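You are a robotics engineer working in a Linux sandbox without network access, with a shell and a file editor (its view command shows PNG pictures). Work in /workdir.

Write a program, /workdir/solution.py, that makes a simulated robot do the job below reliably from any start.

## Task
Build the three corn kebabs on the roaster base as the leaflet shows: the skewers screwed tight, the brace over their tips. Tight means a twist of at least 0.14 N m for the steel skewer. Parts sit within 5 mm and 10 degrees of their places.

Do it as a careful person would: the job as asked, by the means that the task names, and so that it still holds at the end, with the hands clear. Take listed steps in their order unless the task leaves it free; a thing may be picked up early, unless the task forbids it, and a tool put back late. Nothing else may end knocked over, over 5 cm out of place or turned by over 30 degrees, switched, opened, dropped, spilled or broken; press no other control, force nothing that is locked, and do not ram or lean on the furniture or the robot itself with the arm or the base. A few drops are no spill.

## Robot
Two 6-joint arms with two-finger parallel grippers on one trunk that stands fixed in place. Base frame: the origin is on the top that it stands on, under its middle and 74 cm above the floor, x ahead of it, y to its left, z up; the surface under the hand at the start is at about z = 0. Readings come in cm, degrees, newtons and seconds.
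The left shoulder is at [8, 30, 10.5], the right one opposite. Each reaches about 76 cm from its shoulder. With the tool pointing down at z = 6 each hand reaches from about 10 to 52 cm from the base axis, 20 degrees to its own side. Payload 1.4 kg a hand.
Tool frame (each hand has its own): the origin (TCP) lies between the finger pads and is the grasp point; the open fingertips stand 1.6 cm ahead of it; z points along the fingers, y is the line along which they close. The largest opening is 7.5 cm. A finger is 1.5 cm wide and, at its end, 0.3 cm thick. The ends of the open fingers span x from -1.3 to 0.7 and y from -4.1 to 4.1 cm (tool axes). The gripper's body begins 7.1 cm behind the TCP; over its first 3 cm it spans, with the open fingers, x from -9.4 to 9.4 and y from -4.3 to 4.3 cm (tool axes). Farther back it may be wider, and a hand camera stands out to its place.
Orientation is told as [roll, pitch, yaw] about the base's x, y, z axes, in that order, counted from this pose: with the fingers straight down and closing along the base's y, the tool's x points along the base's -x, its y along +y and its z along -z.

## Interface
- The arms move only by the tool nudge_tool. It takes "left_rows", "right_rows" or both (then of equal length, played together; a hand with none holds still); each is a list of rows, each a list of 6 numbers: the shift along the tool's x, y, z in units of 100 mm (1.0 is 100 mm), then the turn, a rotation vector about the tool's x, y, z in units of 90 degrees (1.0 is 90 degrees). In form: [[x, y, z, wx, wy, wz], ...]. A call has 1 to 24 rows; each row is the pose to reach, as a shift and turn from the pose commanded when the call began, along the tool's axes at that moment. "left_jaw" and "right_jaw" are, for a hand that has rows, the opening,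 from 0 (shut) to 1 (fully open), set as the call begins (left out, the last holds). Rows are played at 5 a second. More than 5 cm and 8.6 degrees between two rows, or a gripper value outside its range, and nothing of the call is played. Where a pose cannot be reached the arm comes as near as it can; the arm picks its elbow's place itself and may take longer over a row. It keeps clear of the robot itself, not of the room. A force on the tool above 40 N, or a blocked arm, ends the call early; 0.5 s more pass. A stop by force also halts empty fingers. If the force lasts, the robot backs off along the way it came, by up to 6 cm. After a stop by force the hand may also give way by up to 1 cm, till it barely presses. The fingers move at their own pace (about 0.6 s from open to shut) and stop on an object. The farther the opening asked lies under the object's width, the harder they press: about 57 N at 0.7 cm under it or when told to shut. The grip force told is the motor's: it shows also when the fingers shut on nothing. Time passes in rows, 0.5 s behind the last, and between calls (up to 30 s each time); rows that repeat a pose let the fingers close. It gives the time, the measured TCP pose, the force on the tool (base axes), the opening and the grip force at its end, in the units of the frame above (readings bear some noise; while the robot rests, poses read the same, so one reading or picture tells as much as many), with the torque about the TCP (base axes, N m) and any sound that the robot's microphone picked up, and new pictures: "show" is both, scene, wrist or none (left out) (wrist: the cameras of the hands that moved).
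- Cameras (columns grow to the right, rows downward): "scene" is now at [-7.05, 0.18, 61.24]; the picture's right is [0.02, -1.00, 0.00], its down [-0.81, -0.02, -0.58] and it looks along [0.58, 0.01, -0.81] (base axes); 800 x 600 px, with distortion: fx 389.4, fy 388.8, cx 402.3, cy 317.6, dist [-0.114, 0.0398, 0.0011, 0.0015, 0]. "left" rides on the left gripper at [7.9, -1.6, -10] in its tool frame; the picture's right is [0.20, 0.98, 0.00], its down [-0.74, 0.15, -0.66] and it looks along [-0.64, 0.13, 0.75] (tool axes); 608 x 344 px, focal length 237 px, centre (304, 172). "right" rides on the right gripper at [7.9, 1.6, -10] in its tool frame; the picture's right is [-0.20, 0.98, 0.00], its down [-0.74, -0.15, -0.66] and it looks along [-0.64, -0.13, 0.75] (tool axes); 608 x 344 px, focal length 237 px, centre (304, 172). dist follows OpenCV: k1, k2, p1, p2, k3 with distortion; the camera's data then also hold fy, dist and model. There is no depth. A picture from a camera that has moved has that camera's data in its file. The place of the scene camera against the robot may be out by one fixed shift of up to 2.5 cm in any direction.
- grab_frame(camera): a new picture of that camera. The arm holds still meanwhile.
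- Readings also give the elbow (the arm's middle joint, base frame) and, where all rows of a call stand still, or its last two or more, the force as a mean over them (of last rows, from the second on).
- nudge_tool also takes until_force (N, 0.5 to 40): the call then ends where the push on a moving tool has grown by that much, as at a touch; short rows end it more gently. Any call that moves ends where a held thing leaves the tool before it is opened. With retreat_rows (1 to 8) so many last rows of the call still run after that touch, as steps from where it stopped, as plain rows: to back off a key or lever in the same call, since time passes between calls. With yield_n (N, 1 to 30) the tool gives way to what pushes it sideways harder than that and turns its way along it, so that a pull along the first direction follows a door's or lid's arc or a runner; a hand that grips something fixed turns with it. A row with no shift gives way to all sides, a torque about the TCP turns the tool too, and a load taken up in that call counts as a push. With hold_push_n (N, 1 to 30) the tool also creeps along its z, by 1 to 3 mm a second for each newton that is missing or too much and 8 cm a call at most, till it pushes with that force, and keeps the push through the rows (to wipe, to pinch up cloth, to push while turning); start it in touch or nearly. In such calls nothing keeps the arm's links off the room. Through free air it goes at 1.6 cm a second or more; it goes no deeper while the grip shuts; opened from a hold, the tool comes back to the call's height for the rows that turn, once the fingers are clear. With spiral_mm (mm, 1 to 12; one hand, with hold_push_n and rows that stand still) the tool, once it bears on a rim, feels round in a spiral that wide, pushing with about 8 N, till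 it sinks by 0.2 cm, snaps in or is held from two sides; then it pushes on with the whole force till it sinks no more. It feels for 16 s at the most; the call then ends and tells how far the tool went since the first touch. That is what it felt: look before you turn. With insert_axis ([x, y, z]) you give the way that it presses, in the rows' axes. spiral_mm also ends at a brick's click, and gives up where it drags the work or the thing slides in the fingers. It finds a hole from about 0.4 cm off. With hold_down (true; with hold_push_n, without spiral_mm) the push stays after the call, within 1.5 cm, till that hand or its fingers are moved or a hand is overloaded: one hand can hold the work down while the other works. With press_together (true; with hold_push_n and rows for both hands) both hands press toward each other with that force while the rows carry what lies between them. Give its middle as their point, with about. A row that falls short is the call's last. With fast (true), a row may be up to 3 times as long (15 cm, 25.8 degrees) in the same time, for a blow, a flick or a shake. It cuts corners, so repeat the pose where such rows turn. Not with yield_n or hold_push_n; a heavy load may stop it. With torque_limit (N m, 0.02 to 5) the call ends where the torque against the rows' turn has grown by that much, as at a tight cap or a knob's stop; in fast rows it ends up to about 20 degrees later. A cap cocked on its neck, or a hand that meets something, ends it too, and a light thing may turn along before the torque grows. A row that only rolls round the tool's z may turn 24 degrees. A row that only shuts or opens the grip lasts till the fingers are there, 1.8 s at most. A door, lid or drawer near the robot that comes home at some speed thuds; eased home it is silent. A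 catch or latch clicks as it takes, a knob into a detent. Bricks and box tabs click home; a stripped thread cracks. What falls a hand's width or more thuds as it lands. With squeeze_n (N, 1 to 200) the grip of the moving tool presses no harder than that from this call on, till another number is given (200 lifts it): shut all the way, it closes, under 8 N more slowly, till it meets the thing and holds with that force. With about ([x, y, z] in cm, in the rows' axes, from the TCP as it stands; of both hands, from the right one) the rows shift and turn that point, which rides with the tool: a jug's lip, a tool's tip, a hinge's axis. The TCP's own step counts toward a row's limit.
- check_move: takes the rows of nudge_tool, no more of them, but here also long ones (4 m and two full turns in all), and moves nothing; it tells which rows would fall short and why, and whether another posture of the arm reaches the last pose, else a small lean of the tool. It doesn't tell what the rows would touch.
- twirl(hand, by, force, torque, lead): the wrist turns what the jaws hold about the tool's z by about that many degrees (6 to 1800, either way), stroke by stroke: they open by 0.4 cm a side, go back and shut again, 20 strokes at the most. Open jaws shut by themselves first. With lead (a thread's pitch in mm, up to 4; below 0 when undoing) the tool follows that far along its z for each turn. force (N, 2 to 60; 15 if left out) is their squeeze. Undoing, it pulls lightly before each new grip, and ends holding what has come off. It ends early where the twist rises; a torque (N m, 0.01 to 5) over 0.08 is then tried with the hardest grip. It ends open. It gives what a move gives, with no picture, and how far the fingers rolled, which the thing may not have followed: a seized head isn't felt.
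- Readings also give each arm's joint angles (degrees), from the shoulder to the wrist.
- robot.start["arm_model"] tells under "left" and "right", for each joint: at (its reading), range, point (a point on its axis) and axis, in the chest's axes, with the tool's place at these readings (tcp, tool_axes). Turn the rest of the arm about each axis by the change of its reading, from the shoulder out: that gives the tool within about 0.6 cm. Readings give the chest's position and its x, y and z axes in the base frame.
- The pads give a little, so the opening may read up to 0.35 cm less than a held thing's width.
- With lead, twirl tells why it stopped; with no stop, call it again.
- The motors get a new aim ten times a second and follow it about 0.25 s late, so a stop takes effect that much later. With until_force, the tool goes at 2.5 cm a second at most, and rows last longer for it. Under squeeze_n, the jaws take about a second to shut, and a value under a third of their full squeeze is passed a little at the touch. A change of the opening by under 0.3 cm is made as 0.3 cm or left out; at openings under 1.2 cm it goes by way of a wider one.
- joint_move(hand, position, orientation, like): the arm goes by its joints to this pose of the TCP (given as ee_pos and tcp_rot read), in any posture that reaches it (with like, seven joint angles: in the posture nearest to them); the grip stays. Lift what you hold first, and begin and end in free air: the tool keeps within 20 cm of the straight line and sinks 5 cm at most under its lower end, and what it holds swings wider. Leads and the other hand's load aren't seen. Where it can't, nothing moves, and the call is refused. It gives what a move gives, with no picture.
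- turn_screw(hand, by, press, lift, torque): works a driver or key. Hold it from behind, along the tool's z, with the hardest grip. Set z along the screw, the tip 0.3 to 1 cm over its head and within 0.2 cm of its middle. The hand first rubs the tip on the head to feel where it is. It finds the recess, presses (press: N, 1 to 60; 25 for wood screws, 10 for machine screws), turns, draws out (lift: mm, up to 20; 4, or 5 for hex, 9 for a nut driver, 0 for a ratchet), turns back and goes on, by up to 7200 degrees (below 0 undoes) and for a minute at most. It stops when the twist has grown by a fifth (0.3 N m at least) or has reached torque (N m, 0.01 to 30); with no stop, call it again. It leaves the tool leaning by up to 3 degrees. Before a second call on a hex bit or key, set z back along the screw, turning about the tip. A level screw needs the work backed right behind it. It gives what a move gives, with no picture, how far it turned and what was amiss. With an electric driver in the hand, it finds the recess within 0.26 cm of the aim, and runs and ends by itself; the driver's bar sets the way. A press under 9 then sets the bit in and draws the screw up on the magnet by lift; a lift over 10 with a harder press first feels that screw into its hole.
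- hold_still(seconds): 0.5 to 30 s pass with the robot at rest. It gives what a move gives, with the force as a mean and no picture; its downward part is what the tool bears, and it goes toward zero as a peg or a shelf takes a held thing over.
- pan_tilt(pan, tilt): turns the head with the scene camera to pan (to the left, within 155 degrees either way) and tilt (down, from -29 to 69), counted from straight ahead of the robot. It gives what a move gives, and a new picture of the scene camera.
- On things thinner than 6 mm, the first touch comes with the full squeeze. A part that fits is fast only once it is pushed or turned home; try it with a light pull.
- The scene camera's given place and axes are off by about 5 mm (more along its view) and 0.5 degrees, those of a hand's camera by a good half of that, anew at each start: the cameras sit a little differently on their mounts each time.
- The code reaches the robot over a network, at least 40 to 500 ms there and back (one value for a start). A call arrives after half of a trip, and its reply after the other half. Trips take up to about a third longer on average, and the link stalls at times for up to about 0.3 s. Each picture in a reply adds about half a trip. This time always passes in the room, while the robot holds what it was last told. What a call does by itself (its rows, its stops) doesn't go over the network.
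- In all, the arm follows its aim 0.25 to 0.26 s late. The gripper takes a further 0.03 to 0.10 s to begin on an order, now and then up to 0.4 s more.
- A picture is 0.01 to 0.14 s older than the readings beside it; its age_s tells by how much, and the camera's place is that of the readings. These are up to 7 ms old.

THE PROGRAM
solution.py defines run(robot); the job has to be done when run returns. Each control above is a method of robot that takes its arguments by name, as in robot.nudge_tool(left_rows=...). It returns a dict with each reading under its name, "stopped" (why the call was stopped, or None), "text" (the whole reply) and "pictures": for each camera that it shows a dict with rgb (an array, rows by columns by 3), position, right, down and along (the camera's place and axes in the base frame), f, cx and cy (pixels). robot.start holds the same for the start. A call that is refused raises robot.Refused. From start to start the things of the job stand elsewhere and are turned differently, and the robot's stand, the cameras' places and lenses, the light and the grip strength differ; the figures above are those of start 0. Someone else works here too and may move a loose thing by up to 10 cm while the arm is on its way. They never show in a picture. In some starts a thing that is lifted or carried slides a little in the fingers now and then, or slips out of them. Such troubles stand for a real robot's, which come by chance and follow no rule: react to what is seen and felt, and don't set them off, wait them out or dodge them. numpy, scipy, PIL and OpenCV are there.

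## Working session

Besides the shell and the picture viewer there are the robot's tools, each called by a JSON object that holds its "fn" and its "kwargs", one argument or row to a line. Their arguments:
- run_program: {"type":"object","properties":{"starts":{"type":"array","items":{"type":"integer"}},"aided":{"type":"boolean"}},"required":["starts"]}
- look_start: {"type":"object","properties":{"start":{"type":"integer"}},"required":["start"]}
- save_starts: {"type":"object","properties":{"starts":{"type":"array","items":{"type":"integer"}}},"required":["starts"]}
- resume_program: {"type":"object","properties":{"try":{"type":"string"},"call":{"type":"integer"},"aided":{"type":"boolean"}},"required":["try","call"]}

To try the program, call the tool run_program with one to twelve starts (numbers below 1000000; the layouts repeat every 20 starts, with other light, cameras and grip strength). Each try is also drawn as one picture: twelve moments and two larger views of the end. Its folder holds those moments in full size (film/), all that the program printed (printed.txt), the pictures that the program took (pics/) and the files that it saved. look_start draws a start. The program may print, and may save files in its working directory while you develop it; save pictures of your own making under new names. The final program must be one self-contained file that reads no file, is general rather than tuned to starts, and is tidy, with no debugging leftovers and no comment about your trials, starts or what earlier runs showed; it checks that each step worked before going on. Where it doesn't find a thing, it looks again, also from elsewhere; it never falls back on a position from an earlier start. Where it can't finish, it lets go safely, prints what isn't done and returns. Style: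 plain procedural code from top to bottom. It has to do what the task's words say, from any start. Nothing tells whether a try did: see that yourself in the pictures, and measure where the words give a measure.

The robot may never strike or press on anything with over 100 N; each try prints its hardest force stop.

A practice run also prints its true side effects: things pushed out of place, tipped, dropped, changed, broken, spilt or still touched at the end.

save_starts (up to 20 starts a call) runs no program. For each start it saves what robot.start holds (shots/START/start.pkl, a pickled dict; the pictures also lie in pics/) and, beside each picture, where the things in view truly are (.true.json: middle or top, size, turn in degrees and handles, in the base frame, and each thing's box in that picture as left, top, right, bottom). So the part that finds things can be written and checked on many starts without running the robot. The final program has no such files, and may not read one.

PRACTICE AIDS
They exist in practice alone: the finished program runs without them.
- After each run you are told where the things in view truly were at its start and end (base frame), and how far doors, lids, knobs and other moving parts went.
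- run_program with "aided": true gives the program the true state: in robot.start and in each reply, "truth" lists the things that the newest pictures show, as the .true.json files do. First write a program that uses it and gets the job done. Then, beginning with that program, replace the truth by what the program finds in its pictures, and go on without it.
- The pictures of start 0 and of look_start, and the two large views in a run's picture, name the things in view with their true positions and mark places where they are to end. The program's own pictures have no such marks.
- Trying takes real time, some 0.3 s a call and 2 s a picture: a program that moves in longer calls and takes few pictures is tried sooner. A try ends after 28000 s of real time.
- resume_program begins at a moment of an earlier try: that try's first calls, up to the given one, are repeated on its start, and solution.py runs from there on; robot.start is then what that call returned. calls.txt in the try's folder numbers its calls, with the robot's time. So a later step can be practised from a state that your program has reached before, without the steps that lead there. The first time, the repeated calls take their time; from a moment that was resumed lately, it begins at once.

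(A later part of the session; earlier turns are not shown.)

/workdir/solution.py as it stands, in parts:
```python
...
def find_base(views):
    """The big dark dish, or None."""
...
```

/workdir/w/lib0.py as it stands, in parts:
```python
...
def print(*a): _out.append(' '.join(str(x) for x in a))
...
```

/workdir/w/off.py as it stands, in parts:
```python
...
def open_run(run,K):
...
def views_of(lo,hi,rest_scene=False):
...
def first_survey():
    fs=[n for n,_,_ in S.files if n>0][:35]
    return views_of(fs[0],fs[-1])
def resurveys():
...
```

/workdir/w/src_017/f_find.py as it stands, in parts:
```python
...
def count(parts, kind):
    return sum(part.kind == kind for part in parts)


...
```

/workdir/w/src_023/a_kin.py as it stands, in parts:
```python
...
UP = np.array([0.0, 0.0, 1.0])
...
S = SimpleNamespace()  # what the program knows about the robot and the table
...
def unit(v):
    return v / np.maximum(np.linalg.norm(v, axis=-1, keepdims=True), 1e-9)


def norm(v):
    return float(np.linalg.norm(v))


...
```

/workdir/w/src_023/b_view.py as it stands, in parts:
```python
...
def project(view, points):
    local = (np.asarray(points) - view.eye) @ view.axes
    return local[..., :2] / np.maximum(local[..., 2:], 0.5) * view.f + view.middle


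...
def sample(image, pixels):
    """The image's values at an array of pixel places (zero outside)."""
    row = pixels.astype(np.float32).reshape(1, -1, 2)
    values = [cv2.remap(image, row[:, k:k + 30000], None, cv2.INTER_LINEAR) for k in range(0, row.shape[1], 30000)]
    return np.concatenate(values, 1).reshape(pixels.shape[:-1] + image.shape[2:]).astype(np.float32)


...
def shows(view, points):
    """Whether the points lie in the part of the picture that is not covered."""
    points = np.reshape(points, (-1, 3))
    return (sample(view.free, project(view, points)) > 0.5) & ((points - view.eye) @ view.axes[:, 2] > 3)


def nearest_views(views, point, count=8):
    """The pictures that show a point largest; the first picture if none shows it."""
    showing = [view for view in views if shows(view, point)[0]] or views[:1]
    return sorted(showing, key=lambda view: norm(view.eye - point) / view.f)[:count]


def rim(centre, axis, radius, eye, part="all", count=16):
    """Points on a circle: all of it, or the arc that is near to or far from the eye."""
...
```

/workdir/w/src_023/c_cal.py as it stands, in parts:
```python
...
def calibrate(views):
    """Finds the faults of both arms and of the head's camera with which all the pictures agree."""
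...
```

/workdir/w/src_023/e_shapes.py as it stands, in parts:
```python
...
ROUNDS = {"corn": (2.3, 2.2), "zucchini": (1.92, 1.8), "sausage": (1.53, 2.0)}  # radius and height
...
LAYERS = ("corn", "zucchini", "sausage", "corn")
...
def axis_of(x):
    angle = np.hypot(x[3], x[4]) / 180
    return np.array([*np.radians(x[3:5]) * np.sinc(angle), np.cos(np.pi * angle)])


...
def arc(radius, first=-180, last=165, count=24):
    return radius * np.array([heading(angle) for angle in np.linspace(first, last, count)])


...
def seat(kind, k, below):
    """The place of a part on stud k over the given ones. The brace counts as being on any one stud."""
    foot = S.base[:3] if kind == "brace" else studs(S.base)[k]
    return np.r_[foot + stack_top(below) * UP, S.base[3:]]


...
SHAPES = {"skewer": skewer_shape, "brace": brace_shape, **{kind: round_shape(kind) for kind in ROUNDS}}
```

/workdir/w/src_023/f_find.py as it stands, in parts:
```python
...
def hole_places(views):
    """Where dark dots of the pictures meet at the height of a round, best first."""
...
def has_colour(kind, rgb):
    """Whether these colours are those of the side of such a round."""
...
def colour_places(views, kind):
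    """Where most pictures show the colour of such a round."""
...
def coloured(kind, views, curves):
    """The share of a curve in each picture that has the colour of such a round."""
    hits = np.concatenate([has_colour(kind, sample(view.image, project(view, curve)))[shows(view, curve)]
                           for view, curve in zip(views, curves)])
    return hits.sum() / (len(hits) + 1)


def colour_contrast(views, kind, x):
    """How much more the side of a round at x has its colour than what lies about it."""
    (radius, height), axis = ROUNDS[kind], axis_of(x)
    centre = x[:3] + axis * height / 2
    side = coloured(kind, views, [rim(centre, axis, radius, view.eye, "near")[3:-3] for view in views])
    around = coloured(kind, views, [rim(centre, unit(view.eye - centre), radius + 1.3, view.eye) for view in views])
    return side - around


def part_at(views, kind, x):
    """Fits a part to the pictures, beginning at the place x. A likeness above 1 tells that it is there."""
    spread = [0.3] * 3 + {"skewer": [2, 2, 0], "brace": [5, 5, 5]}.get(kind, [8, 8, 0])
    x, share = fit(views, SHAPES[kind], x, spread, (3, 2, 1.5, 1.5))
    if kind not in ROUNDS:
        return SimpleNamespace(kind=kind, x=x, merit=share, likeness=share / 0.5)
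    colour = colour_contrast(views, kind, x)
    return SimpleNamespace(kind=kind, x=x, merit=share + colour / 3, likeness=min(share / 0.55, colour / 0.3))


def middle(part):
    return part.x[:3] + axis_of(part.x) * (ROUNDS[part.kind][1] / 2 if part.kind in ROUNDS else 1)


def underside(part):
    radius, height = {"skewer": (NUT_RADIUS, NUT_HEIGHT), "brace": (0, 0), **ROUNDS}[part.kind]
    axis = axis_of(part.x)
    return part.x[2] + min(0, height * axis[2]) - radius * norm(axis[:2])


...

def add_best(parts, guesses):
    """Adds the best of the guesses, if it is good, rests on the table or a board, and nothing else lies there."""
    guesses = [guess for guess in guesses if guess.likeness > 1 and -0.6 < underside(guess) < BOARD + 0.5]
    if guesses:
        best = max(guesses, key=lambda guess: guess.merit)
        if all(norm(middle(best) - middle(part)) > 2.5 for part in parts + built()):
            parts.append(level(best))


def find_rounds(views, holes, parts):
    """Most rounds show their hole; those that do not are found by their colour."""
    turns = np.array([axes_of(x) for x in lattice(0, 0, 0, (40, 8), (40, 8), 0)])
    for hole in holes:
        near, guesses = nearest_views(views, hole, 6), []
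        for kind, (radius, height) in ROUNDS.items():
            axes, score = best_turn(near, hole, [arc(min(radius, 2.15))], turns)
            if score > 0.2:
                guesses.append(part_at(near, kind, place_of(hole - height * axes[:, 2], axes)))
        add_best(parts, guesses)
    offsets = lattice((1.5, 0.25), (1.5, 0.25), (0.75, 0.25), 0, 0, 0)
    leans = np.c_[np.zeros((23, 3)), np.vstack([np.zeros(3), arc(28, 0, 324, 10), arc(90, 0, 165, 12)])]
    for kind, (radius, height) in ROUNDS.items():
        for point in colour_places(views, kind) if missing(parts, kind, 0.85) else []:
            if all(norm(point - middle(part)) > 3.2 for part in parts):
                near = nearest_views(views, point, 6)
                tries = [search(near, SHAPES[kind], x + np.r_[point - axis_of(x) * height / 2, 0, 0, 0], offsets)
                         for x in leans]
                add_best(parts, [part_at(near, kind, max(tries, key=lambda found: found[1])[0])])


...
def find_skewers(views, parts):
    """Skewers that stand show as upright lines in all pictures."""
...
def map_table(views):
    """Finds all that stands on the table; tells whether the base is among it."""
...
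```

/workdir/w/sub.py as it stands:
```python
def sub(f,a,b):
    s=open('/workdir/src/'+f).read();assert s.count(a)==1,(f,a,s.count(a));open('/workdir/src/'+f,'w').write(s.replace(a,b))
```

View /workdir/w/o.png

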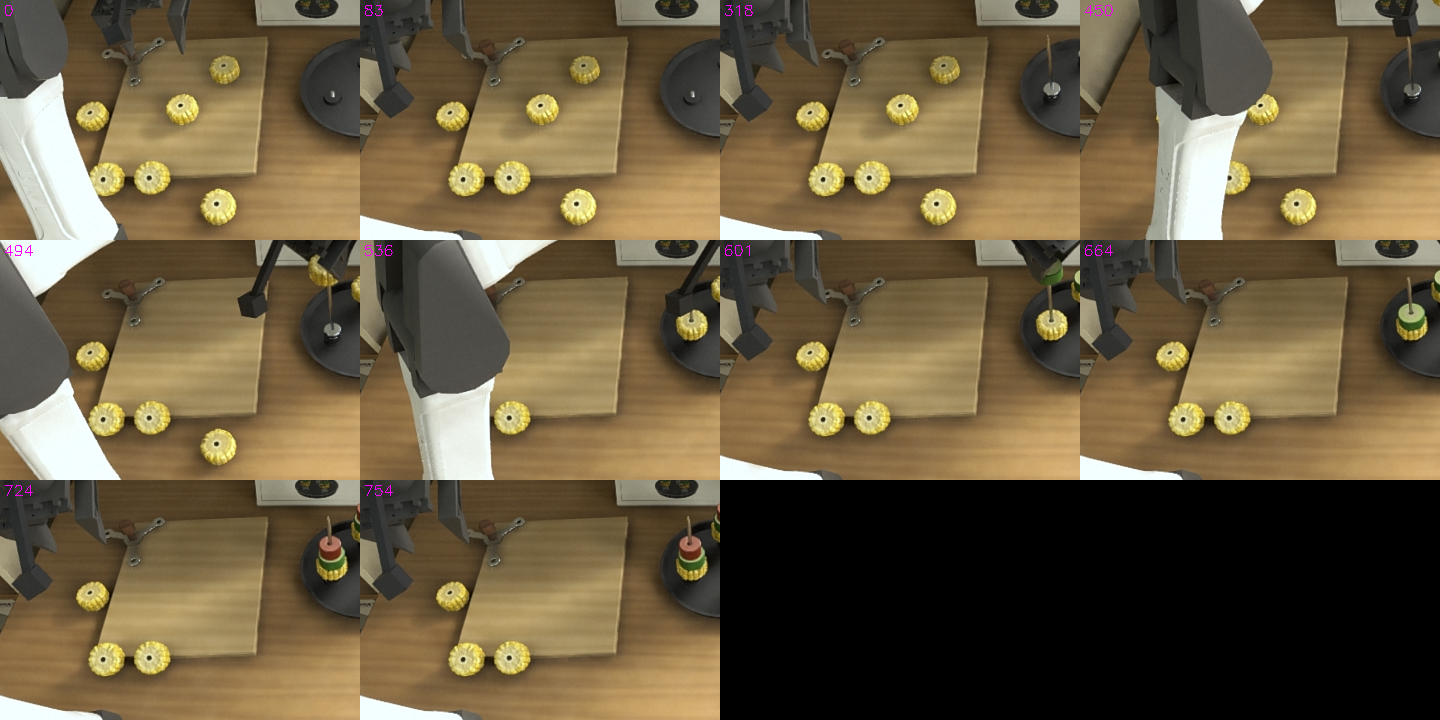

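```bash
cd /workdir && python3 - <<'E'
exec(open('w/sub.py').read())
sub('f_find.py','''    """The share of a curve in each picture that has the colour of such a round."""
    hits = np.concatenate([has_colour(kind, sample(view.image, project(view, curve)))[shows(view, curve)]
                           for view, curve in zip(views, curves)])
    return hits.sum() / (len(hits) + 1)
''','''    """The share of a curve in each picture that has the colour of such a round: without, and with the white
    to which strong light bleaches corn."""
    rgb = np.vstack([sample(view.image, project(view, curve))[shows(view, curve)]
                     for view, curve in zip(views, curves)])
    tinted, bleached = has_colour(kind, rgb), (kind == "corn") & (rgb[:, 1] > 195) & (rgb[:, 0] < 1.08 * rgb[:, 1])
    return np.array([tinted.sum(), (tinted | bleached).sum()]) / (len(rgb) + 1)
''')
sub('f_find.py','    return side - around\n','    return max(side - around)\n')
E
sed -n '/^def sample/,/^def make_view/p' src/b_view.py
cat > w/t54.py <<'E'
exec(open('/workdir/w/off.py').read())
np.set_printoptions(precision=1,suppress=True,linewidth=200)
def every(V):
    parts,holes=[],hole_places(V); find_skewers(V,parts); find_rounds(V,holes,parts); return [p for p in parts if p.kind in ROUNDS]
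for a in sys.argv[1:]:
    run,K=a.split(':'); open_run(run,K); V=first_survey(); ok=calibrate(V) and map_table(V)
    P=every(V); n={k:sum(p.kind==k for p in P) for k in ROUNDS}
    print(a,ok,'kept',len(S.loose),n,'least likeness %.2f'%min(p.likeness for p in S.loose if p.kind in ROUNDS),'least merit %.2f'%min(p.merit for p in S.loose if p.kind in ROUNDS),
      'extra',[(p.kind,p.x,round(p.merit,2)) for p in P if all(norm(middle(p)-middle(q))>1 for q in S.loose)],
      'truth missed',[(t['name'],t['centre']) for t in S.truth for k in ROUNDS if k in t['name'] and all(norm(middle(p)-t['centre'])>.6 for p in S.loose if p.kind==k)],flush=True)
    if run=='023':
        for r in resurveys():
            S.loose=[]; S.stacks=[['skewer']+list(LAYERS[:3]) for _ in range(3)]
            if K in('59','60'):
                for k in range(3):
                    x=seat('corn',k,S.stacks[k]); W=views_of(*r); f=part_at(nearest_views(W,x[:3]+UP),'corn',x); print('      top corn',k,'%.2f'%f.likeness,'off %.1f'%norm(f.x[:3]-x[:3]))
            print('    again',[(p.kind,p.x,round(p.merit,2)) for p in every(views_of(*r))],flush=True)
E
(python3 w/t54.py 023:59 023:55 023:56 023:57 023:58 > w/a1.txt 2>&1 & python3 w/t54.py 023:60 023:61 023:62 023:64 023:65 023:66 023:67 > w/a2.txt 2>&1; wait); cat w/a1.txt w/a2.txt; ls runs | grep '^01[89]\|^022' | tr '\n' ' '; ls runs/019_start49/pics | head -3; ls shots | tr '\n' ' '
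```

```text
def sample(image, pixels):
    """The image's values at an array of pixel places (zero outside)."""
    row = pixels.astype(np.float32).reshape(1, -1, 2)
    values = [cv2.remap(image, row[:, k:k + 30000], None, cv2.INTER_LINEAR) for k in range(0, row.shape[1], 30000)]
    return np.concatenate(values, 1).reshape(pixels.shape[:-1] + image.shape[2:]).astype(np.float32)


def make_view(name, picture, arms):
023:59 True kept 16 {'corn': 6, 'zucchini': 3, 'sausage': 3} least likeness 1.31 least merit 0.93 extra [] truth missed []
      top corn 0 1.11 off 0.2
      top corn 1 1.24 off 0.1
      top corn 2 -0.23 off 0.1
    again [('corn', array([ 17.9,  45. ,   0.9, -25.7,   1.7,   0. ]), np.float64(1.05))]
      top corn 0 1.15 off 0.2
      top corn 1 1.14 off 0.2
      top corn 2 -0.14 off 0.1
    again [('corn', array([ 17.9,  45. ,   1. , -25.9,   0.2,   0. ]), np.float64(1.14))]
      top corn 0 1.33 off 0.2
      top corn 1 1.18 off 0.2
      top corn 2 -0.27 off 0.2
    again [('corn', array([ 17.9,  45. ,   1. , -25.4,   1.5,   0. ]), np.float64(1.0))]
      top corn 0 1.33 off 0.2
      top corn 1 1.16 off 0.1
      top corn 2 -0.11 off 0.1
    again [('corn', array([ 18. ,  44.8,   1.1, -26.3,   2. ,   0. ]), np.float64(1.15))]
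023:55 True kept 16 {'corn': 6, 'zucchini': 3, 'sausage': 3} least likeness 1.43 least merit 1.10 extra [] truth missed []
023:56 True kept 16 {'corn': 6, 'zucchini': 3, 'sausage': 3} least likeness 1.24 least merit 1.00 extra [] truth missed []
023:57 True kept 16 {'corn': 6, 'zucchini': 3, 'sausage': 3} least likeness 1.46 least merit 1.09 extra [] truth missed []
023:58 True kept 16 {'corn': 6, 'zucchini': 3, 'sausage': 3} least likeness 1.22 least merit 0.98 extra [] truth missed []
023:60 True kept 16 {'corn': 6, 'zucchini': 3, 'sausage': 3} least likeness 1.25 least merit 1.00 extra [] truth missed []
      top corn 0 1.09 off 0.2
      top corn 1 1.25 off 0.1
      top corn 2 -0.24 off 0.2
    again [('corn', array([33.3, 38.2,  0.9,  1.2, 28.3,  0. ]), np.float64(1.13))]
023:61 True kept 16 {'corn': 6, 'zucchini': 3, 'sausage': 3} least likeness 1.41 least merit 1.04 extra [] truth missed []
023:62 True kept 16 {'corn': 6, 'zucchini': 3, 'sausage': 3} least likeness 1.33 least merit 1.04 extra [] truth missed []
023:64 True kept 16 {'corn': 6, 'zucchini': 3, 'sausage': 3} least likeness 1.31 least merit 0.99 extra [] truth missed []
023:65 True kept 16 {'corn': 6, 'zucchini': 3, 'sausage': 3} least likeness 1.30 least merit 0.98 extra [] truth missed []
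    again [('corn', array([34.9, 42.5, -0.1,  0. ,  0. ,  0. ]), np.float64(1.13)), ('corn', array([ 23.9,  29.5,   1.2, -30.3,   0.8,   0. ]), np.float64(1.08)), ('corn', array([ 23.8,  36.3,   1.1, -30.5,  -0.1,   0. ]), np.float64(1.08))]
023:66 True kept 16 {'corn': 6, 'zucchini': 3, 'sausage': 3} least likeness 1.39 least merit 1.08 extra [] truth missed []
023:67 True kept 16 {'corn': 6, 'zucchini': 3, 'sausage': 5} least likeness 1.23 least merit 0.96 extra [('sausage', array([ 47.2, -50.5,   1. ,  62.8,  58.5,   0. ]), np.float64(0.82)), ('sausage', array([ 47.1, -59. ,   1.5,  34. ,  -2.8,   0. ]), np.float64(0.74))] truth missed []
018_start24 018_start26 018_start28 018_start29 018_start30 018_start31 018_start33 018_start34 019_start20 019_start21 019_start25 019_start27 019_start32 019_start35 019_start36 019_start37 019_start38 019_start39 019_start49 019_start54 022_start25 022_start40 022_start41 022_start42 022_start44 022_start46 022_start47 022_start48 022_start50 022_start51 022_start52 022_start53 000_left.json
000_left.png
000_right.json
0 1 10 11 12 13 14 15 16 17 18 19 2 4 5 55 56 57 58 59 6 60 61 62 64 65 66 67 7 8 9 
```

{"fn": "save_starts", "kwargs": {
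  "starts": [24,26,28,29,30,31,33,34,20,21,25,27,32,35,36,37,38,39,49,54]
}}

```text
shots/24: start.pkl, pics/000_scene.true.json, pics/000_right.true.json, pics/000_left.true.json
shots/26: start.pkl, pics/000_scene.true.json, pics/000_right.true.json, pics/000_left.true.json
shots/28: start.pkl, pics/000_scene.true.json, pics/000_right.true.json, pics/000_left.true.json
shots/29: start.pkl, pics/000_scene.true.json, pics/000_right.true.json, pics/000_left.true.json
shots/30: start.pkl, pics/000_scene.true.json, pics/000_right.true.json, pics/000_left.true.json
shots/31: start.pkl, pics/000_scene.true.json, pics/000_right.true.json, pics/000_left.true.json
shots/33: start.pkl, pics/000_scene.true.json, pics/000_right.true.json, pics/000_left.true.json
shots/34: start.pkl, pics/000_scene.true.json, pics/000_right.true.json, pics/000_left.true.json
shots/20: start.pkl, pics/000_scene.true.json, pics/000_right.true.json, pics/000_left.true.json
shots/21: start.pkl, pics/000_scene.true.json, pics/000_right.true.json, pics/000_left.true.json
shots/25: start.pkl, pics/000_scene.true.json, pics/000_right.true.json, pics/000_left.true.json
shots/27: start.pkl, pics/000_scene.true.json, pics/000_right.true.json, pics/000_left.true.json
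shots/32: start.pkl, pics/000_scene.true.json, pics/000_right.true.json, pics/000_left.true.json
shots/35: start.pkl, pics/000_scene.true.json, pics/000_right.true.json, pics/000_left.true.json
shots/36: start.pkl, pics/000_scene.true.json, pics/000_right.true.json, pics/000_left.true.json
shots/37: start.pkl, pics/000_scene.true.json, pics/000_right.true.json, pics/000_left.true.json
shots/38: start.pkl, pics/000_scene.true.json, pics/000_right.true.json, pics/000_left.true.json
shots/39: start.pkl, pics/000_scene.true.json, pics/000_right.true.json, pics/000_left.true.json
shots/49: start.pkl, pics/000_scene.true.json, pics/000_right.true.json, pics/000_left.true.json
shots/54: start.pkl, pics/000_scene.true.json, pics/000_right.true.json, pics/000_left.true.json
```

{"fn": "save_starts", "kwargs": {
  "starts": [40,41,42,44,46,47,48,50,51,52,53]
}}

```text
shots/40: start.pkl, pics/000_scene.true.json, pics/000_right.true.json, pics/000_left.true.json
shots/41: start.pkl, pics/000_scene.true.json, pics/000_right.true.json, pics/000_left.true.json
shots/42: start.pkl, pics/000_scene.true.json, pics/000_right.true.json, pics/000_left.true.json
shots/44: start.pkl, pics/000_scene.true.json, pics/000_right.true.json, pics/000_left.true.json
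shots/46: start.pkl, pics/000_scene.true.json, pics/000_right.true.json, pics/000_left.true.json
shots/47: start.pkl, pics/000_scene.true.json, pics/000_right.true.json, pics/000_left.true.json
shots/48: start.pkl, pics/000_scene.true.json, pics/000_right.true.json, pics/000_left.true.json
shots/50: start.pkl, pics/000_scene.true.json, pics/000_right.true.json, pics/000_left.true.json
shots/51: start.pkl, pics/000_scene.true.json, pics/000_right.true.json, pics/000_left.true.json
shots/52: start.pkl, pics/000_scene.true.json, pics/000_right.true.json, pics/000_left.true.json
shots/53: start.pkl, pics/000_scene.true.json, pics/000_right.true.json, pics/000_left.true.json
```

```bash
cd /workdir && (python3 w/t54.py 018:{24,26,28,29,30,31,33,34} 022:{40,41,42,44,46,47,48} > w/a1.txt 2>&1 & python3 w/t54.py 019:{20,21,25,27,32,35,36,37,38,39,49,54} 022:{50,51,52,53} > w/a2.txt 2>&1; wait); cat w/a1.txt w/a2.txt | sed "s/{'corn': 6, 'zucchini': 3, 'sausage': 3}/633/; s/array//g; s/np.float64//g" | cut -c1-330
```

```text
Still running in the background as job /tmp/bash_jobs.1000/947ea319035c (pid 16859).
```

```bash
cat /tmp/bash_jobs.1000/947ea319035c/stdout /tmp/bash_jobs.1000/947ea319035c/stderr
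```

```text
018:24 True kept 16 633 least likeness 1.28 least merit 0.99 extra [] truth missed []
018:26 True kept 16 633 least likeness 1.30 least merit 1.00 extra [] truth missed []
018:28 True kept 16 633 least likeness 1.39 least merit 1.06 extra [] truth missed []
018:29 True kept 16 633 least likeness 1.28 least merit 1.03 extra [] truth missed []
018:30 True kept 16 633 least likeness 1.37 least merit 1.03 extra [] truth missed []
018:31 True kept 16 633 least likeness 1.37 least merit 1.07 extra [] truth missed []
018:33 True kept 16 633 least likeness 1.40 least merit 1.09 extra [] truth missed []
018:34 True kept 16 633 least likeness 1.25 least merit 0.96 extra [] truth missed []
022:40 True kept 16 633 least likeness 1.36 least merit 1.06 extra [] truth missed []
022:41 True kept 16 633 least likeness 1.45 least merit 1.06 extra [] truth missed []
022:42 True kept 16 633 least likeness 1.34 least merit 1.03 extra [] truth missed []
022:44 True kept 15 {'corn': 6, 'zucchini': 3, 'sausage': 2} least likeness 1.14 least merit 0.92 extra [] truth missed [('sausage round', [53.2, -16.1, 1.7])]
022:46 True kept 16 633 least likeness 1.35 least merit 1.06 extra [] truth missed []
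022:47 True kept 16 633 least likeness 1.38 least merit 0.96 extra [] truth missed []
022:48 True kept 16 633 least likeness 1.16 least merit 0.93 extra [] truth missed []
019:20 True kept 16 633 least likeness 1.32 least merit 1.02 extra [] truth missed []
019:21 True kept 16 633 least likeness 1.43 least merit 1.10 extra [] truth missed []
019:25 True kept 16 633 least likeness 1.35 least merit 1.02 extra [] truth missed []
019:27 True kept 16 {'corn': 6, 'zucchini': 3, 'sausage': 4} least likeness 1.10 least merit 0.85 extra [('sausage', ([ 46.7, -49.8,   1.7,  63.3,  59. ,   0. ]), (0.77))] truth missed []
019:32 True kept 16 633 least likeness 1.10 least merit 0.88 extra [] truth missed []
019:35 True kept 16 633 least likeness 1.47 least merit 1.12 extra [] truth missed []
019:36 True kept 16 633 least likeness 1.36 least merit 1.06 extra [] truth missed []
019:37 True kept 16 633 least likeness 1.32 least merit 1.02 extra [] truth missed []
019:38 True kept 16 633 least likeness 1.26 least merit 0.99 extra [] truth missed []
019:39 True kept 16 633 least likeness 1.20 least merit 1.00 extra [] truth missed []
019:49 True kept 16 633 least likeness 1.45 least merit 1.04 extra [] truth missed []
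019:54 True kept 16 633 least likeness 1.29 least merit 1.02 extra [] truth missed []
022:50 True kept 16 633 least likeness 1.39 least merit 1.04 extra [] truth missed []
022:51 True kept 16 633 least likeness 1.44 least merit 1.12 extra [] truth missed []
022:52 True kept 16 633 least likeness 1.26 least merit 1.02 extra [] truth missed []
022:53 True kept 16 633 least likeness 1.43 least merit 1.03 extra [] truth missed []
```

```bash
cd /workdir && cat > w/t55.py <<'E'
exec(open('/workdir/w/off.py').read())
np.set_printoptions(precision=2,suppress=True,linewidth=200)
rows=[]
for run,K,c,kind in (('022','44',[53.2,-16.1,1.7],'sausage'),('023','64',[53.2,-16.1,1.7],'sausage')):
    open_run(run,K); V=first_survey(); calibrate(V); c=np.array(c); radius,height=ROUNDS[kind]
    for W in [V]+[views_of(*r) for r in resurveys()][:3]:
        near=nearest_views(W,c,6); row=[]
        H=hole_places(W); d=[norm(h-c) for h in H]; print(K,'hole',H[int(np.argmin(d))],np.argmin(d),len(H),'colour place',min([norm(p-c) for p in colour_places(W,kind)]+[99]))
        best=None
        for lean in np.vstack([np.zeros(3),arc(25,0,324,10),arc(45,0,324,10)]):
            x=np.r_[c,lean]; x[:3]-=axis_of(x)*1
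            q=part_at(near,kind,x); col=colour_contrast(near,kind,q.x)
            if best is None or q.merit-col/3>best[0]: best=(q.merit-col/3,col,q.x,underside(q))
        print('  best',best); x=best[2]; axis=axis_of(x); centre=x[:3]+axis*1
        for v in near:
            px=project(v,c[None])[0]; r=int(4*v.f/norm(v.eye-c)); im=cv2.getRectSubPix(v.image,(2*r,2*r),tuple(map(float,px))); im=cv2.resize(im,(220,220),interpolation=cv2.INTER_CUBIC)
            for cur in SHAPES[kind](x,v):
                for p in project(v,cur): cv2.circle(im,tuple(int(a) for a in (p-px)*110/r+110),1,(0,0,255),-1)
            row.append(im)
        while len(row)<6: row.append(row[0]*0)
        rows.append(np.hstack(row))
Image.fromarray(np.vstack(rows)).save('/workdir/w/o.png')
E
python3 w/t55.py
```

```text
44 hole [ 51.23 -10.74   2.7 ] 21 28 colour place 0.5385164807129145
  best (np.float64(0.5470567786175273), np.float64(0.9615384615384616), array([ 52.8 , -16.  ,   0.69,  30.69,  -2.19,   0.  ]), np.float64(-0.09100057686706475))
44 hole [ 47.65 -17.18   1.4 ] 0 20 colour place 0.2236067977501156
  best (np.float64(0.5655379506339016), np.float64(0.9836065573770492), array([ 52.85, -16.02,   0.66,  29.82,   0.14,   0.  ]), np.float64(-0.09821965224573648))
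44 hole [ 47.64 -17.11   1.3 ] 1 19 colour place 18.44911922016905
  best (np.float64(0.44905111349647037), np.float64(0.0), array([ 52.62, -16.26,   0.71,  42.87,   0.51,   0.  ]), np.float64(-0.3328907223547938))
64 hole [ 52.2  -10.84   1.4 ] 30 36 colour place 0.5385164807129145
  best (np.float64(0.7836355720845082), np.float64(0.6296296296296297), array([ 52.82, -16.01,   0.62,  33.91,  -2.02,   0.  ]), np.float64(-0.23905375801005435))
```

View /workdir/w/o.png

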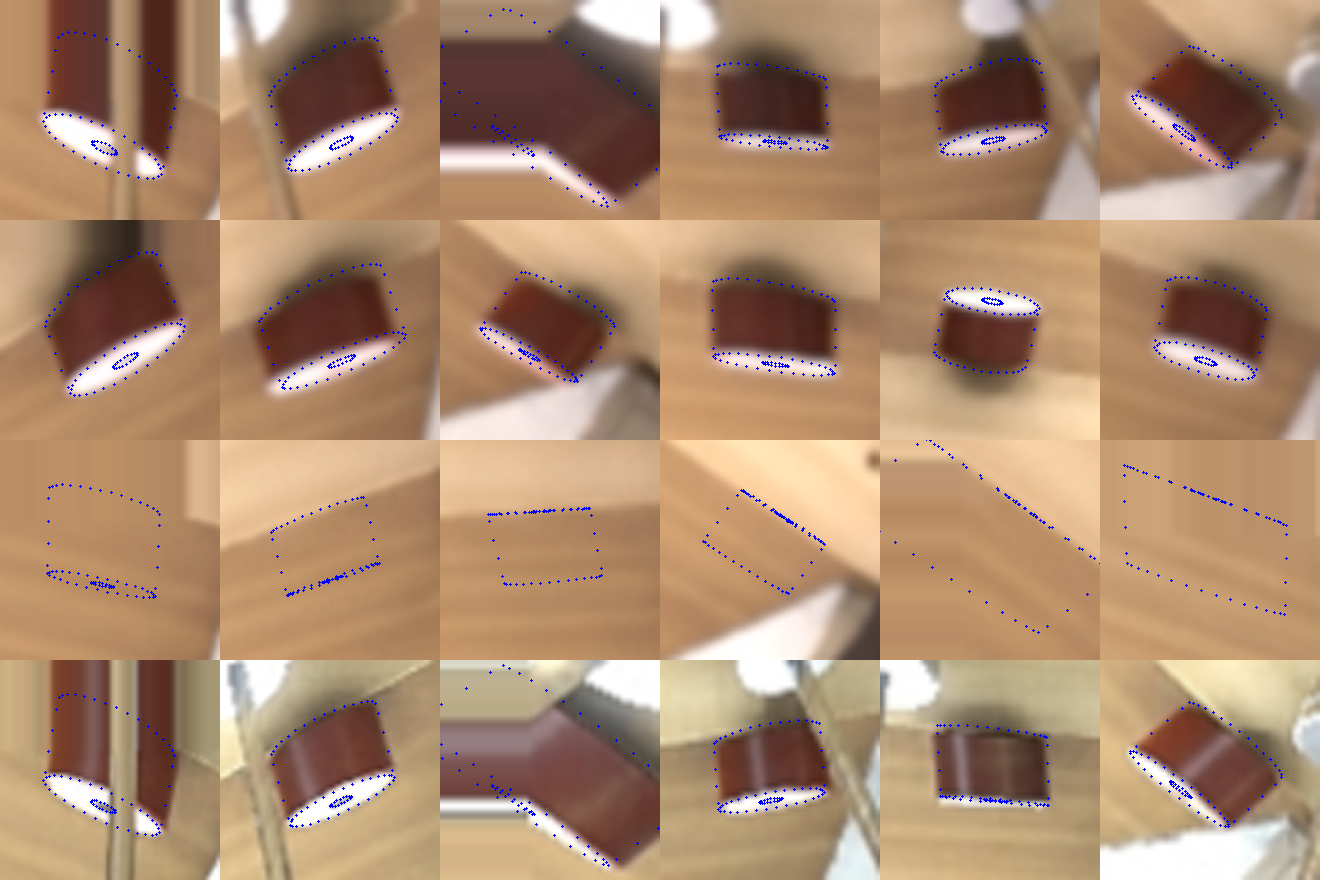

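```bash
cd /workdir && python3 - <<'E'
exec(open('w/sub.py').read())
sub('f_find.py','def add_best(parts, guesses):','def add_best(parts, guesses, least=1.0):')
sub('f_find.py','guess.likeness > 1 and -0.6','guess.likeness > least and -0.6')
sub('f_find.py','key=lambda found: found[1])[0])])','key=lambda found: found[1])[0])], 0.9)')
E
(python3 w/t54.py 022:44 018:24 023:64 019:27 > w/a1.txt 2>&1 & python3 w/t54.py 023:67 022:47 019:32 023:65 > w/a2.txt 2>&1; wait); cat w/a1.txt w/a2.txt | sed "s/{'corn': 6, 'zucchini': 3, 'sausage': 3}/633/; s/array//g; s/np.float64//g" | cut -c1-400; python3 w/build.py final && python3 w/lint.py; diff w/final_023.py solution.py
```

```text
022:44 True kept 16 633 least likeness 0.99 least merit 0.86 extra [] truth missed []
018:24 True kept 16 633 least likeness 1.28 least merit 0.99 extra [] truth missed []
023:64 True kept 16 633 least likeness 1.31 least merit 0.99 extra [] truth missed []
019:27 True kept 16 {'corn': 6, 'zucchini': 3, 'sausage': 5} least likeness 1.10 least merit 0.85 extra [('sausage', ([ 46.7, -49.8,   1.7,  63.3,  59. ,   0. ]), (0.77)), ('sausage', ([ 46.8, -58.6,   1.7,  37.3,  -3.3,   0. ]), (0.77))] truth missed []
023:67 True kept 16 {'corn': 6, 'zucchini': 3, 'sausage': 5} least likeness 1.23 least merit 0.96 extra [('sausage', ([ 47.2, -50.5,   1. ,  62.8,  58.5,   0. ]), (0.82)), ('sausage', ([ 47.1, -59. ,   1.5,  34. ,  -2.8,   0. ]), (0.74))] truth missed []
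022:47 True kept 16 633 least likeness 1.38 least merit 0.96 extra [] truth missed []
019:32 True kept 16 633 least likeness 1.10 least merit 0.88 extra [] truth missed []
023:65 True kept 16 633 least likeness 1.30 least merit 0.98 extra [] truth missed []
    again [('corn', ([34.9, 42.5, -0.1,  0. ,  0. ,  0. ]), (1.13)), ('corn', ([ 23.9,  29.5,   1.2, -30.3,   0.8,   0. ]), (1.08)), ('corn', ([ 23.8,  36.3,   1.1, -30.5,  -0.1,   0. ]), (1.08))]
unused top ['run']
long lines []
861,864c861,866
<     """The share of a curve in each picture that has the colour of such a round."""
<     hits = np.concatenate([has_colour(kind, sample(view.image, project(view, curve)))[shows(view, curve)]
<                            for view, curve in zip(views, curves)])
<     return hits.sum() / (len(hits) + 1)
---
>     """The share of a curve in each picture that has the colour of such a round: without, and with the white
>     to which strong light bleaches corn."""
>     rgb = np.vstack([sample(view.image, project(view, curve))[shows(view, curve)]
>                      for view, curve in zip(views, curves)])
>     tinted, bleached = has_colour(kind, rgb), (kind == "corn") & (rgb[:, 1] > 195) & (rgb[:, 0] < 1.08 * rgb[:, 1])
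>     return np.array([tinted.sum(), (tinted | bleached).sum()]) / (len(rgb) + 1)
873c875
<     return side - around
---
>     return max(side - around)
903c905
< def add_best(parts, guesses):
---
> def add_best(parts, guesses, least=1.0):
905c907
<     guesses = [guess for guess in guesses if guess.likeness > 1 and -0.6 < underside(guess) < BOARD + 0.5]
---
>     guesses = [guess for guess in guesses if guess.likeness > least and -0.6 < underside(guess) < BOARD + 0.5]
930c932
<                 add_best(parts, [part_at(near, kind, max(tries, key=lambda found: found[1])[0])])
---
>                 add_best(parts, [part_at(near, kind, max(tries, key=lambda found: found[1])[0])], 0.9)
```

```bash
cd /workdir && cat > w/t56.py <<'E'
exec(open('/workdir/w/off.py').read())
np.set_printoptions(precision=1,suppress=True,linewidth=200)
for a in sys.argv[1:]:
    run,K=a.split(':'); open_run(run,K); V=first_survey(); calibrate(V); S.base=find_base(V)
    parts,holes=[],hole_places(V); find_skewers(V,parts); find_rounds(V,holes,parts)
    for p in parts:
        if p.kind=='sausage' or p.kind in ROUNDS and p.merit<.95:
            near=nearest_views(V,middle(p),6); col=colour_contrast(near,p.kind,p.x)
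            print(a,p.kind,p.x,'merit %.2f share %.2f colour %.2f views %d'%(p.merit,p.merit-col/3,col,len(near)),[v.name for v in near].count('scene'),flush=True)
E
(python3 w/t56.py 019:27 022:47 > w/a1.txt 2>&1 & python3 w/t56.py 023:67 019:32 > w/a2.txt 2>&1; wait); cat w/a1.txt w/a2.txt; sed -n '/^def fit(/,/^def edge_field/p' solution.py
```

```text
019:27 sausage [ 51.9 -36.3  -0.    0.    0.    0. ] merit 1.28 share 0.97 colour 0.93 views 6 0
019:27 sausage [ 34.7 -32.    1.4   0.    0.    0. ] merit 1.18 share 0.85 colour 0.98 views 6 1
019:27 sausage [32.5  4.5  1.6 -2.  88.9  0. ] merit 0.85 share 0.61 colour 0.73 views 6 0
019:27 sausage [ 46.7 -49.8   1.7  63.3  59.    0. ] merit 0.77 share 0.64 colour 0.39 views 6 0
019:27 sausage [ 46.8 -58.6   1.7  37.3  -3.3   0. ] merit 0.77 share 0.67 colour 0.29 views 6 0
022:47 sausage [ 52.  -36.4  -0.    0.    0.    0. ] merit 1.28 share 0.96 colour 0.97 views 6 0
022:47 sausage [ 34.8 -32.1   1.3   0.    0.    0. ] merit 1.21 share 0.89 colour 0.98 views 6 1
022:47 sausage [32.6  4.4  1.5 -7.1 89.1  0. ] merit 0.96 share 0.74 colour 0.65 views 6 1
023:67 sausage [ 52.  -36.4  -0.    0.    0.    0. ] merit 1.26 share 0.95 colour 0.93 views 6 0
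023:67 sausage [ 34.7 -32.1   1.4   0.    0.    0. ] merit 1.20 share 0.88 colour 0.98 views 6 1
023:67 sausage [32.5  4.3  1.6 -1.7 90.6  0. ] merit 0.96 share 0.68 colour 0.83 views 6 1
023:67 sausage [ 47.2 -50.5   1.   62.8  58.5   0. ] merit 0.82 share 0.60 colour 0.64 views 6 0
023:67 sausage [ 47.1 -59.    1.5  34.   -2.8   0. ] merit 0.74 share 0.64 colour 0.30 views 6 0
019:32 sausage [ 50.3 -27.1  -0.1   0.    0.    0. ] merit 1.11 share 0.82 colour 0.89 views 6 0
019:32 sausage [ 35.9 -31.5   1.2   0.    0.    0. ] merit 1.23 share 0.90 colour 0.98 views 6 1
019:32 sausage [ 27.1 -29.    1.2   0.    0.    0. ] merit 1.18 share 0.86 colour 0.98 views 6 3
019:32 corn [20.5 29.4  0.3 -6.5 10.5 -0. ] merit 0.88 share 0.60 colour 0.82 views 6 3
def fit(views, shape, start, spread, spans=(4, 3, 2, 1.5), prior=None):
    """The parameters that lay a shape's curves on the pictures' edges, and the share that then lies on one."""
    x, spread = np.array(start, float), np.array(spread, float)
    prior = x.copy() if prior is None else prior
    loose = np.flatnonzero(spread)
    for span in spans:
        targets, normals, weights, seen = map(np.concatenate, zip(*[nearest_edges(v, shape, x, span) for v in views]))
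        trials = np.vstack([x, x + 0.01 * np.diag(spread)[loose]])
        pixels = np.array([np.vstack([project(v, np.vstack(shape(trial, v))) for v in views]) for trial in trials])
        slope = ((pixels[1:] - pixels[0]) * normals).sum(2).T * 100
        gap = ((targets - pixels[0]) * normals).sum(1)
        step = np.zeros(len(loose))
        for _ in range(4):
            weighted = slope.T * weights / (1 + ((gap - slope @ step) * 3 / span) ** 2)
            step = np.linalg.solve(weighted @ slope + np.eye(len(loose)),
                                   weighted @ gap - (x - prior)[loose] / spread[loose])
        x[loose] += step * spread[loose]
    return x, float((weights * (abs(gap - slope @ step) < 0.8)).sum() / max(seen.sum(), 0.2 * len(seen)))


def edge_field(view, blur):
```

```bash
cd /workdir && cat > w/t57.py <<'E'
exec(open('/workdir/w/off.py').read())
np.set_printoptions(precision=1,suppress=True,linewidth=200)
rows=[]
for a in sys.argv[2:]:
    run,K=a.split(':'); open_run(run,K); V=first_survey(); calibrate(V); S.base=find_base(V)
    parts,holes=[],hole_places(V); find_skewers(V,parts); find_rounds(V,holes,parts)
    for p in parts:
        if p.kind=='sausage':
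            near=nearest_views(V,middle(p),6); c=middle(p); axis=axis_of(p.x)
            side=coloured(p.kind,near,[rim(c,axis,1.53,v.eye,'near')[3:-3] for v in near])[0]
            ar=[coloured(p.kind,near,[rim(c,unit(v.eye-c),1.53+d,v.eye) for v in near])[0] for d in (1.3,2.5)]
            print(a,p.x,'merit %.2f side %.2f around %.2f %.2f'%(p.merit,side,*ar),'spots near',(np.linalg.norm(S.spots-c,axis=1)<5).sum(),flush=True)
            if p.merit<1:
                row=[]
                for v in near:
                    px=project(v,c[None])[0]; r=int(5*v.f/norm(v.eye-c)); im=cv2.getRectSubPix(v.image,(2*r,2*r),tuple(map(float,px))); im=cv2.resize(im,(160,160),interpolation=cv2.INTER_CUBIC)
                    for cur in SHAPES[p.kind](p.x,v):
                        for q in project(v,cur): cv2.circle(im,tuple(int(a) for a in (q-px)*80/r+80),1,(0,0,255),-1)
                    row.append(im)
                rows.append(np.hstack(row))
Image.fromarray(np.vstack(rows)).save('/workdir/w/'+sys.argv[1])
E
(python3 w/t57.py m0.png 019:27 022:44 > w/a1.txt 2>&1 & python3 w/t57.py m1.png 023:67 022:47 > w/a2.txt 2>&1; wait); cat w/a1.txt w/a2.txt; python3 -c "
from PIL import Image;import numpy as np
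Image.fromarray(np.vstack([np.array(Image.open('w/m%d.png'%i)) for i in (0,1)])).save('w/o.png')"
```

```text
019:27 [ 51.9 -36.3  -0.    0.    0.    0. ] merit 1.28 side 0.93 around 0.00 0.00 spots near 0
019:27 [ 34.7 -32.    1.4   0.    0.    0. ] merit 1.18 side 0.98 around 0.00 0.00 spots near 1
019:27 [32.5  4.5  1.6 -2.  88.9  0. ] merit 0.85 side 0.76 around 0.03 0.00 spots near 0
019:27 [ 46.7 -49.8   1.7  63.3  59.    0. ] merit 0.77 side 0.49 around 0.10 0.16 spots near 32
019:27 [ 46.8 -58.6   1.7  37.3  -3.3   0. ] merit 0.77 side 0.43 around 0.14 0.17 spots near 7
022:44 [ 39.8 -17.1   1.2   0.    0.    0. ] merit 1.15 side 0.97 around 0.00 0.00 spots near 1
022:44 [ 24.  -31.7  -0.    0.    0.    0. ] merit 1.17 side 0.98 around 0.02 0.00 spots near 0
022:44 [ 52.8 -16.    0.7  30.7  -2.2   0. ] merit 0.86 side 0.96 around 0.00 0.00 spots near 2
023:67 [ 52.  -36.4  -0.    0.    0.    0. ] merit 1.26 side 0.93 around 0.00 0.00 spots near 8
023:67 [ 34.7 -32.1   1.4   0.    0.    0. ] merit 1.20 side 0.98 around 0.00 0.00 spots near 1
023:67 [32.5  4.3  1.6 -1.7 90.6  0. ] merit 0.96 side 0.85 around 0.02 0.00 spots near 0
023:67 [ 47.2 -50.5   1.   62.8  58.5   0. ] merit 0.82 side 0.84 around 0.20 0.23 spots near 26
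023:67 [ 47.1 -59.    1.5  34.   -2.8   0. ] merit 0.74 side 0.54 around 0.24 0.23 spots near 11
022:47 [ 52.  -36.4  -0.    0.    0.    0. ] merit 1.28 side 0.97 around 0.00 0.00 spots near 3
022:47 [ 34.8 -32.1   1.3   0.    0.    0. ] merit 1.21 side 0.98 around 0.00 0.00 spots near 5
022:47 [32.6  4.4  1.5 -7.1 89.1  0. ] merit 0.96 side 0.82 around 0.17 0.02 spots near 1
```

View /workdir/w/o.png

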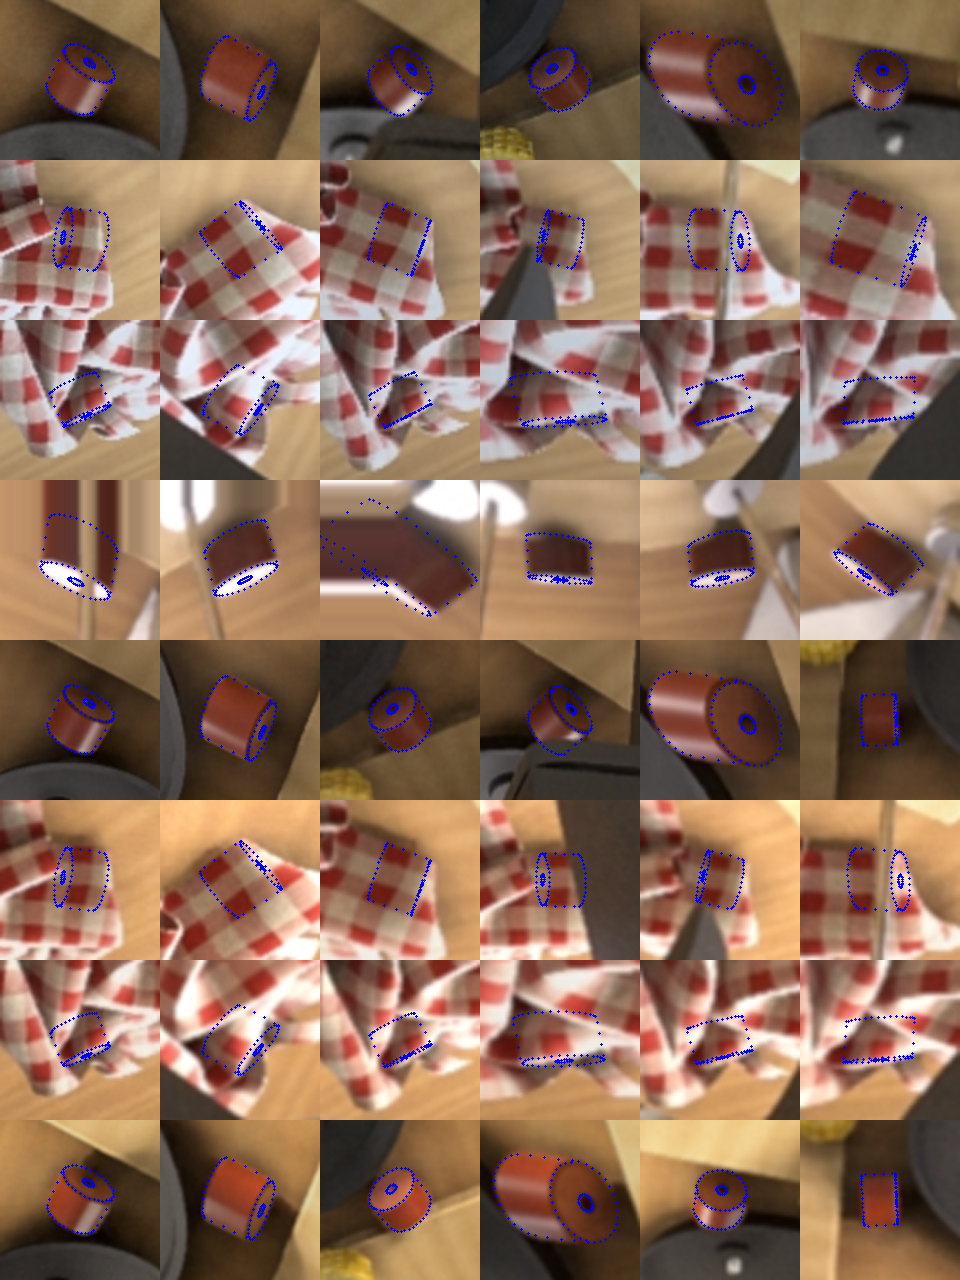

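```bash
cd /workdir && python3 - <<'E'
exec(open('w/sub.py').read())
sub('f_find.py','''    """How much more the side of a round at x has its colour than what lies about it."""''',
'''    """How much more the side of a round at x has its colour than what lies about it, and how much that
    colour recurs farther out, as on a patterned cloth."""''')
sub('f_find.py','''    around = coloured(kind, views, [rim(centre, unit(view.eye - centre), radius + 1.3, view.eye) for view in views])
    return max(side - around)
''','''    around, beyond = (coloured(kind, views, [rim(centre, unit(view.eye - centre), radius + gap, view.eye)
                                             for view in views]) for gap in (1.3, 2.5))
    return max(side - around), beyond[0]
''')
sub('f_find.py','''    colour = colour_contrast(views, kind, x)
    return SimpleNamespace(kind=kind, x=x, merit=share + colour / 3, likeness=min(share / 0.55, colour / 0.3))
''','''    colour, pattern = colour_contrast(views, kind, x)
    return SimpleNamespace(kind=kind, x=x, merit=share + colour / 3 - 0.7 * pattern,
                           likeness=min(share / 0.55, colour / 0.3))
''')
E
grep -n "merit" src/*.py | cut -c1-170
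sed -i "s/    if run=='023':/    if 0:/" w/t54.py
sed -i "s/'least merit %.2f'%min(p.merit for p in S.loose if p.kind in ROUNDS)/'least merits',[round(min([p.merit for p in S.loose if p.kind==k]+[9]),2) for k in ROUNDS]/" w/t54.py
(python3 w/t54.py 023:{67,55,56,57,58,59} 018:{24,26,28,29,30,31,33,34} 022:{40,41,42,44,46,47,48} > w/a1.txt 2>&1 & python3 w/t54.py 019:{27,20,21,25,32,35,36,37,38,39,49,54} 022:{50,51,52,53} 023:{60,61,62,64,65,66} > w/a2.txt 2>&1; wait); cat w/a1.txt w/a2.txt | sed "s/{'corn': 6, 'zucchini': 3, 'sausage': 3}/633/; s/array//g; s/np.float64//g; s/least //g; s/[()]//g" | cut -c1-260
```

```text
src/f_find.py:102:        return SimpleNamespace(kind=kind, x=x, merit=share, likeness=share / 0.5)
src/f_find.py:104:    return SimpleNamespace(kind=kind, x=x, merit=share + colour / 3 - 0.7 * pattern,
src/f_find.py:129:        best = max(guesses, key=lambda guess: guess.merit)
src/f_find.py:227:    for guess in sorted(guesses, key=lambda guess: -guess.merit):
src/f_find.py:228:        if missing(parts, "skewer", guess.merit):
src/f_find.py:237:def missing(parts, kind, merit):
src/f_find.py:239:    return sum(part.kind == kind and part.merit > merit for part in parts) < wanted(kind)
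src/f_find.py:252:    parts.sort(key=lambda part: -part.merit)
Still running in the background as job /tmp/bash_jobs.1000/7952709d7941 (pid 17500).
```

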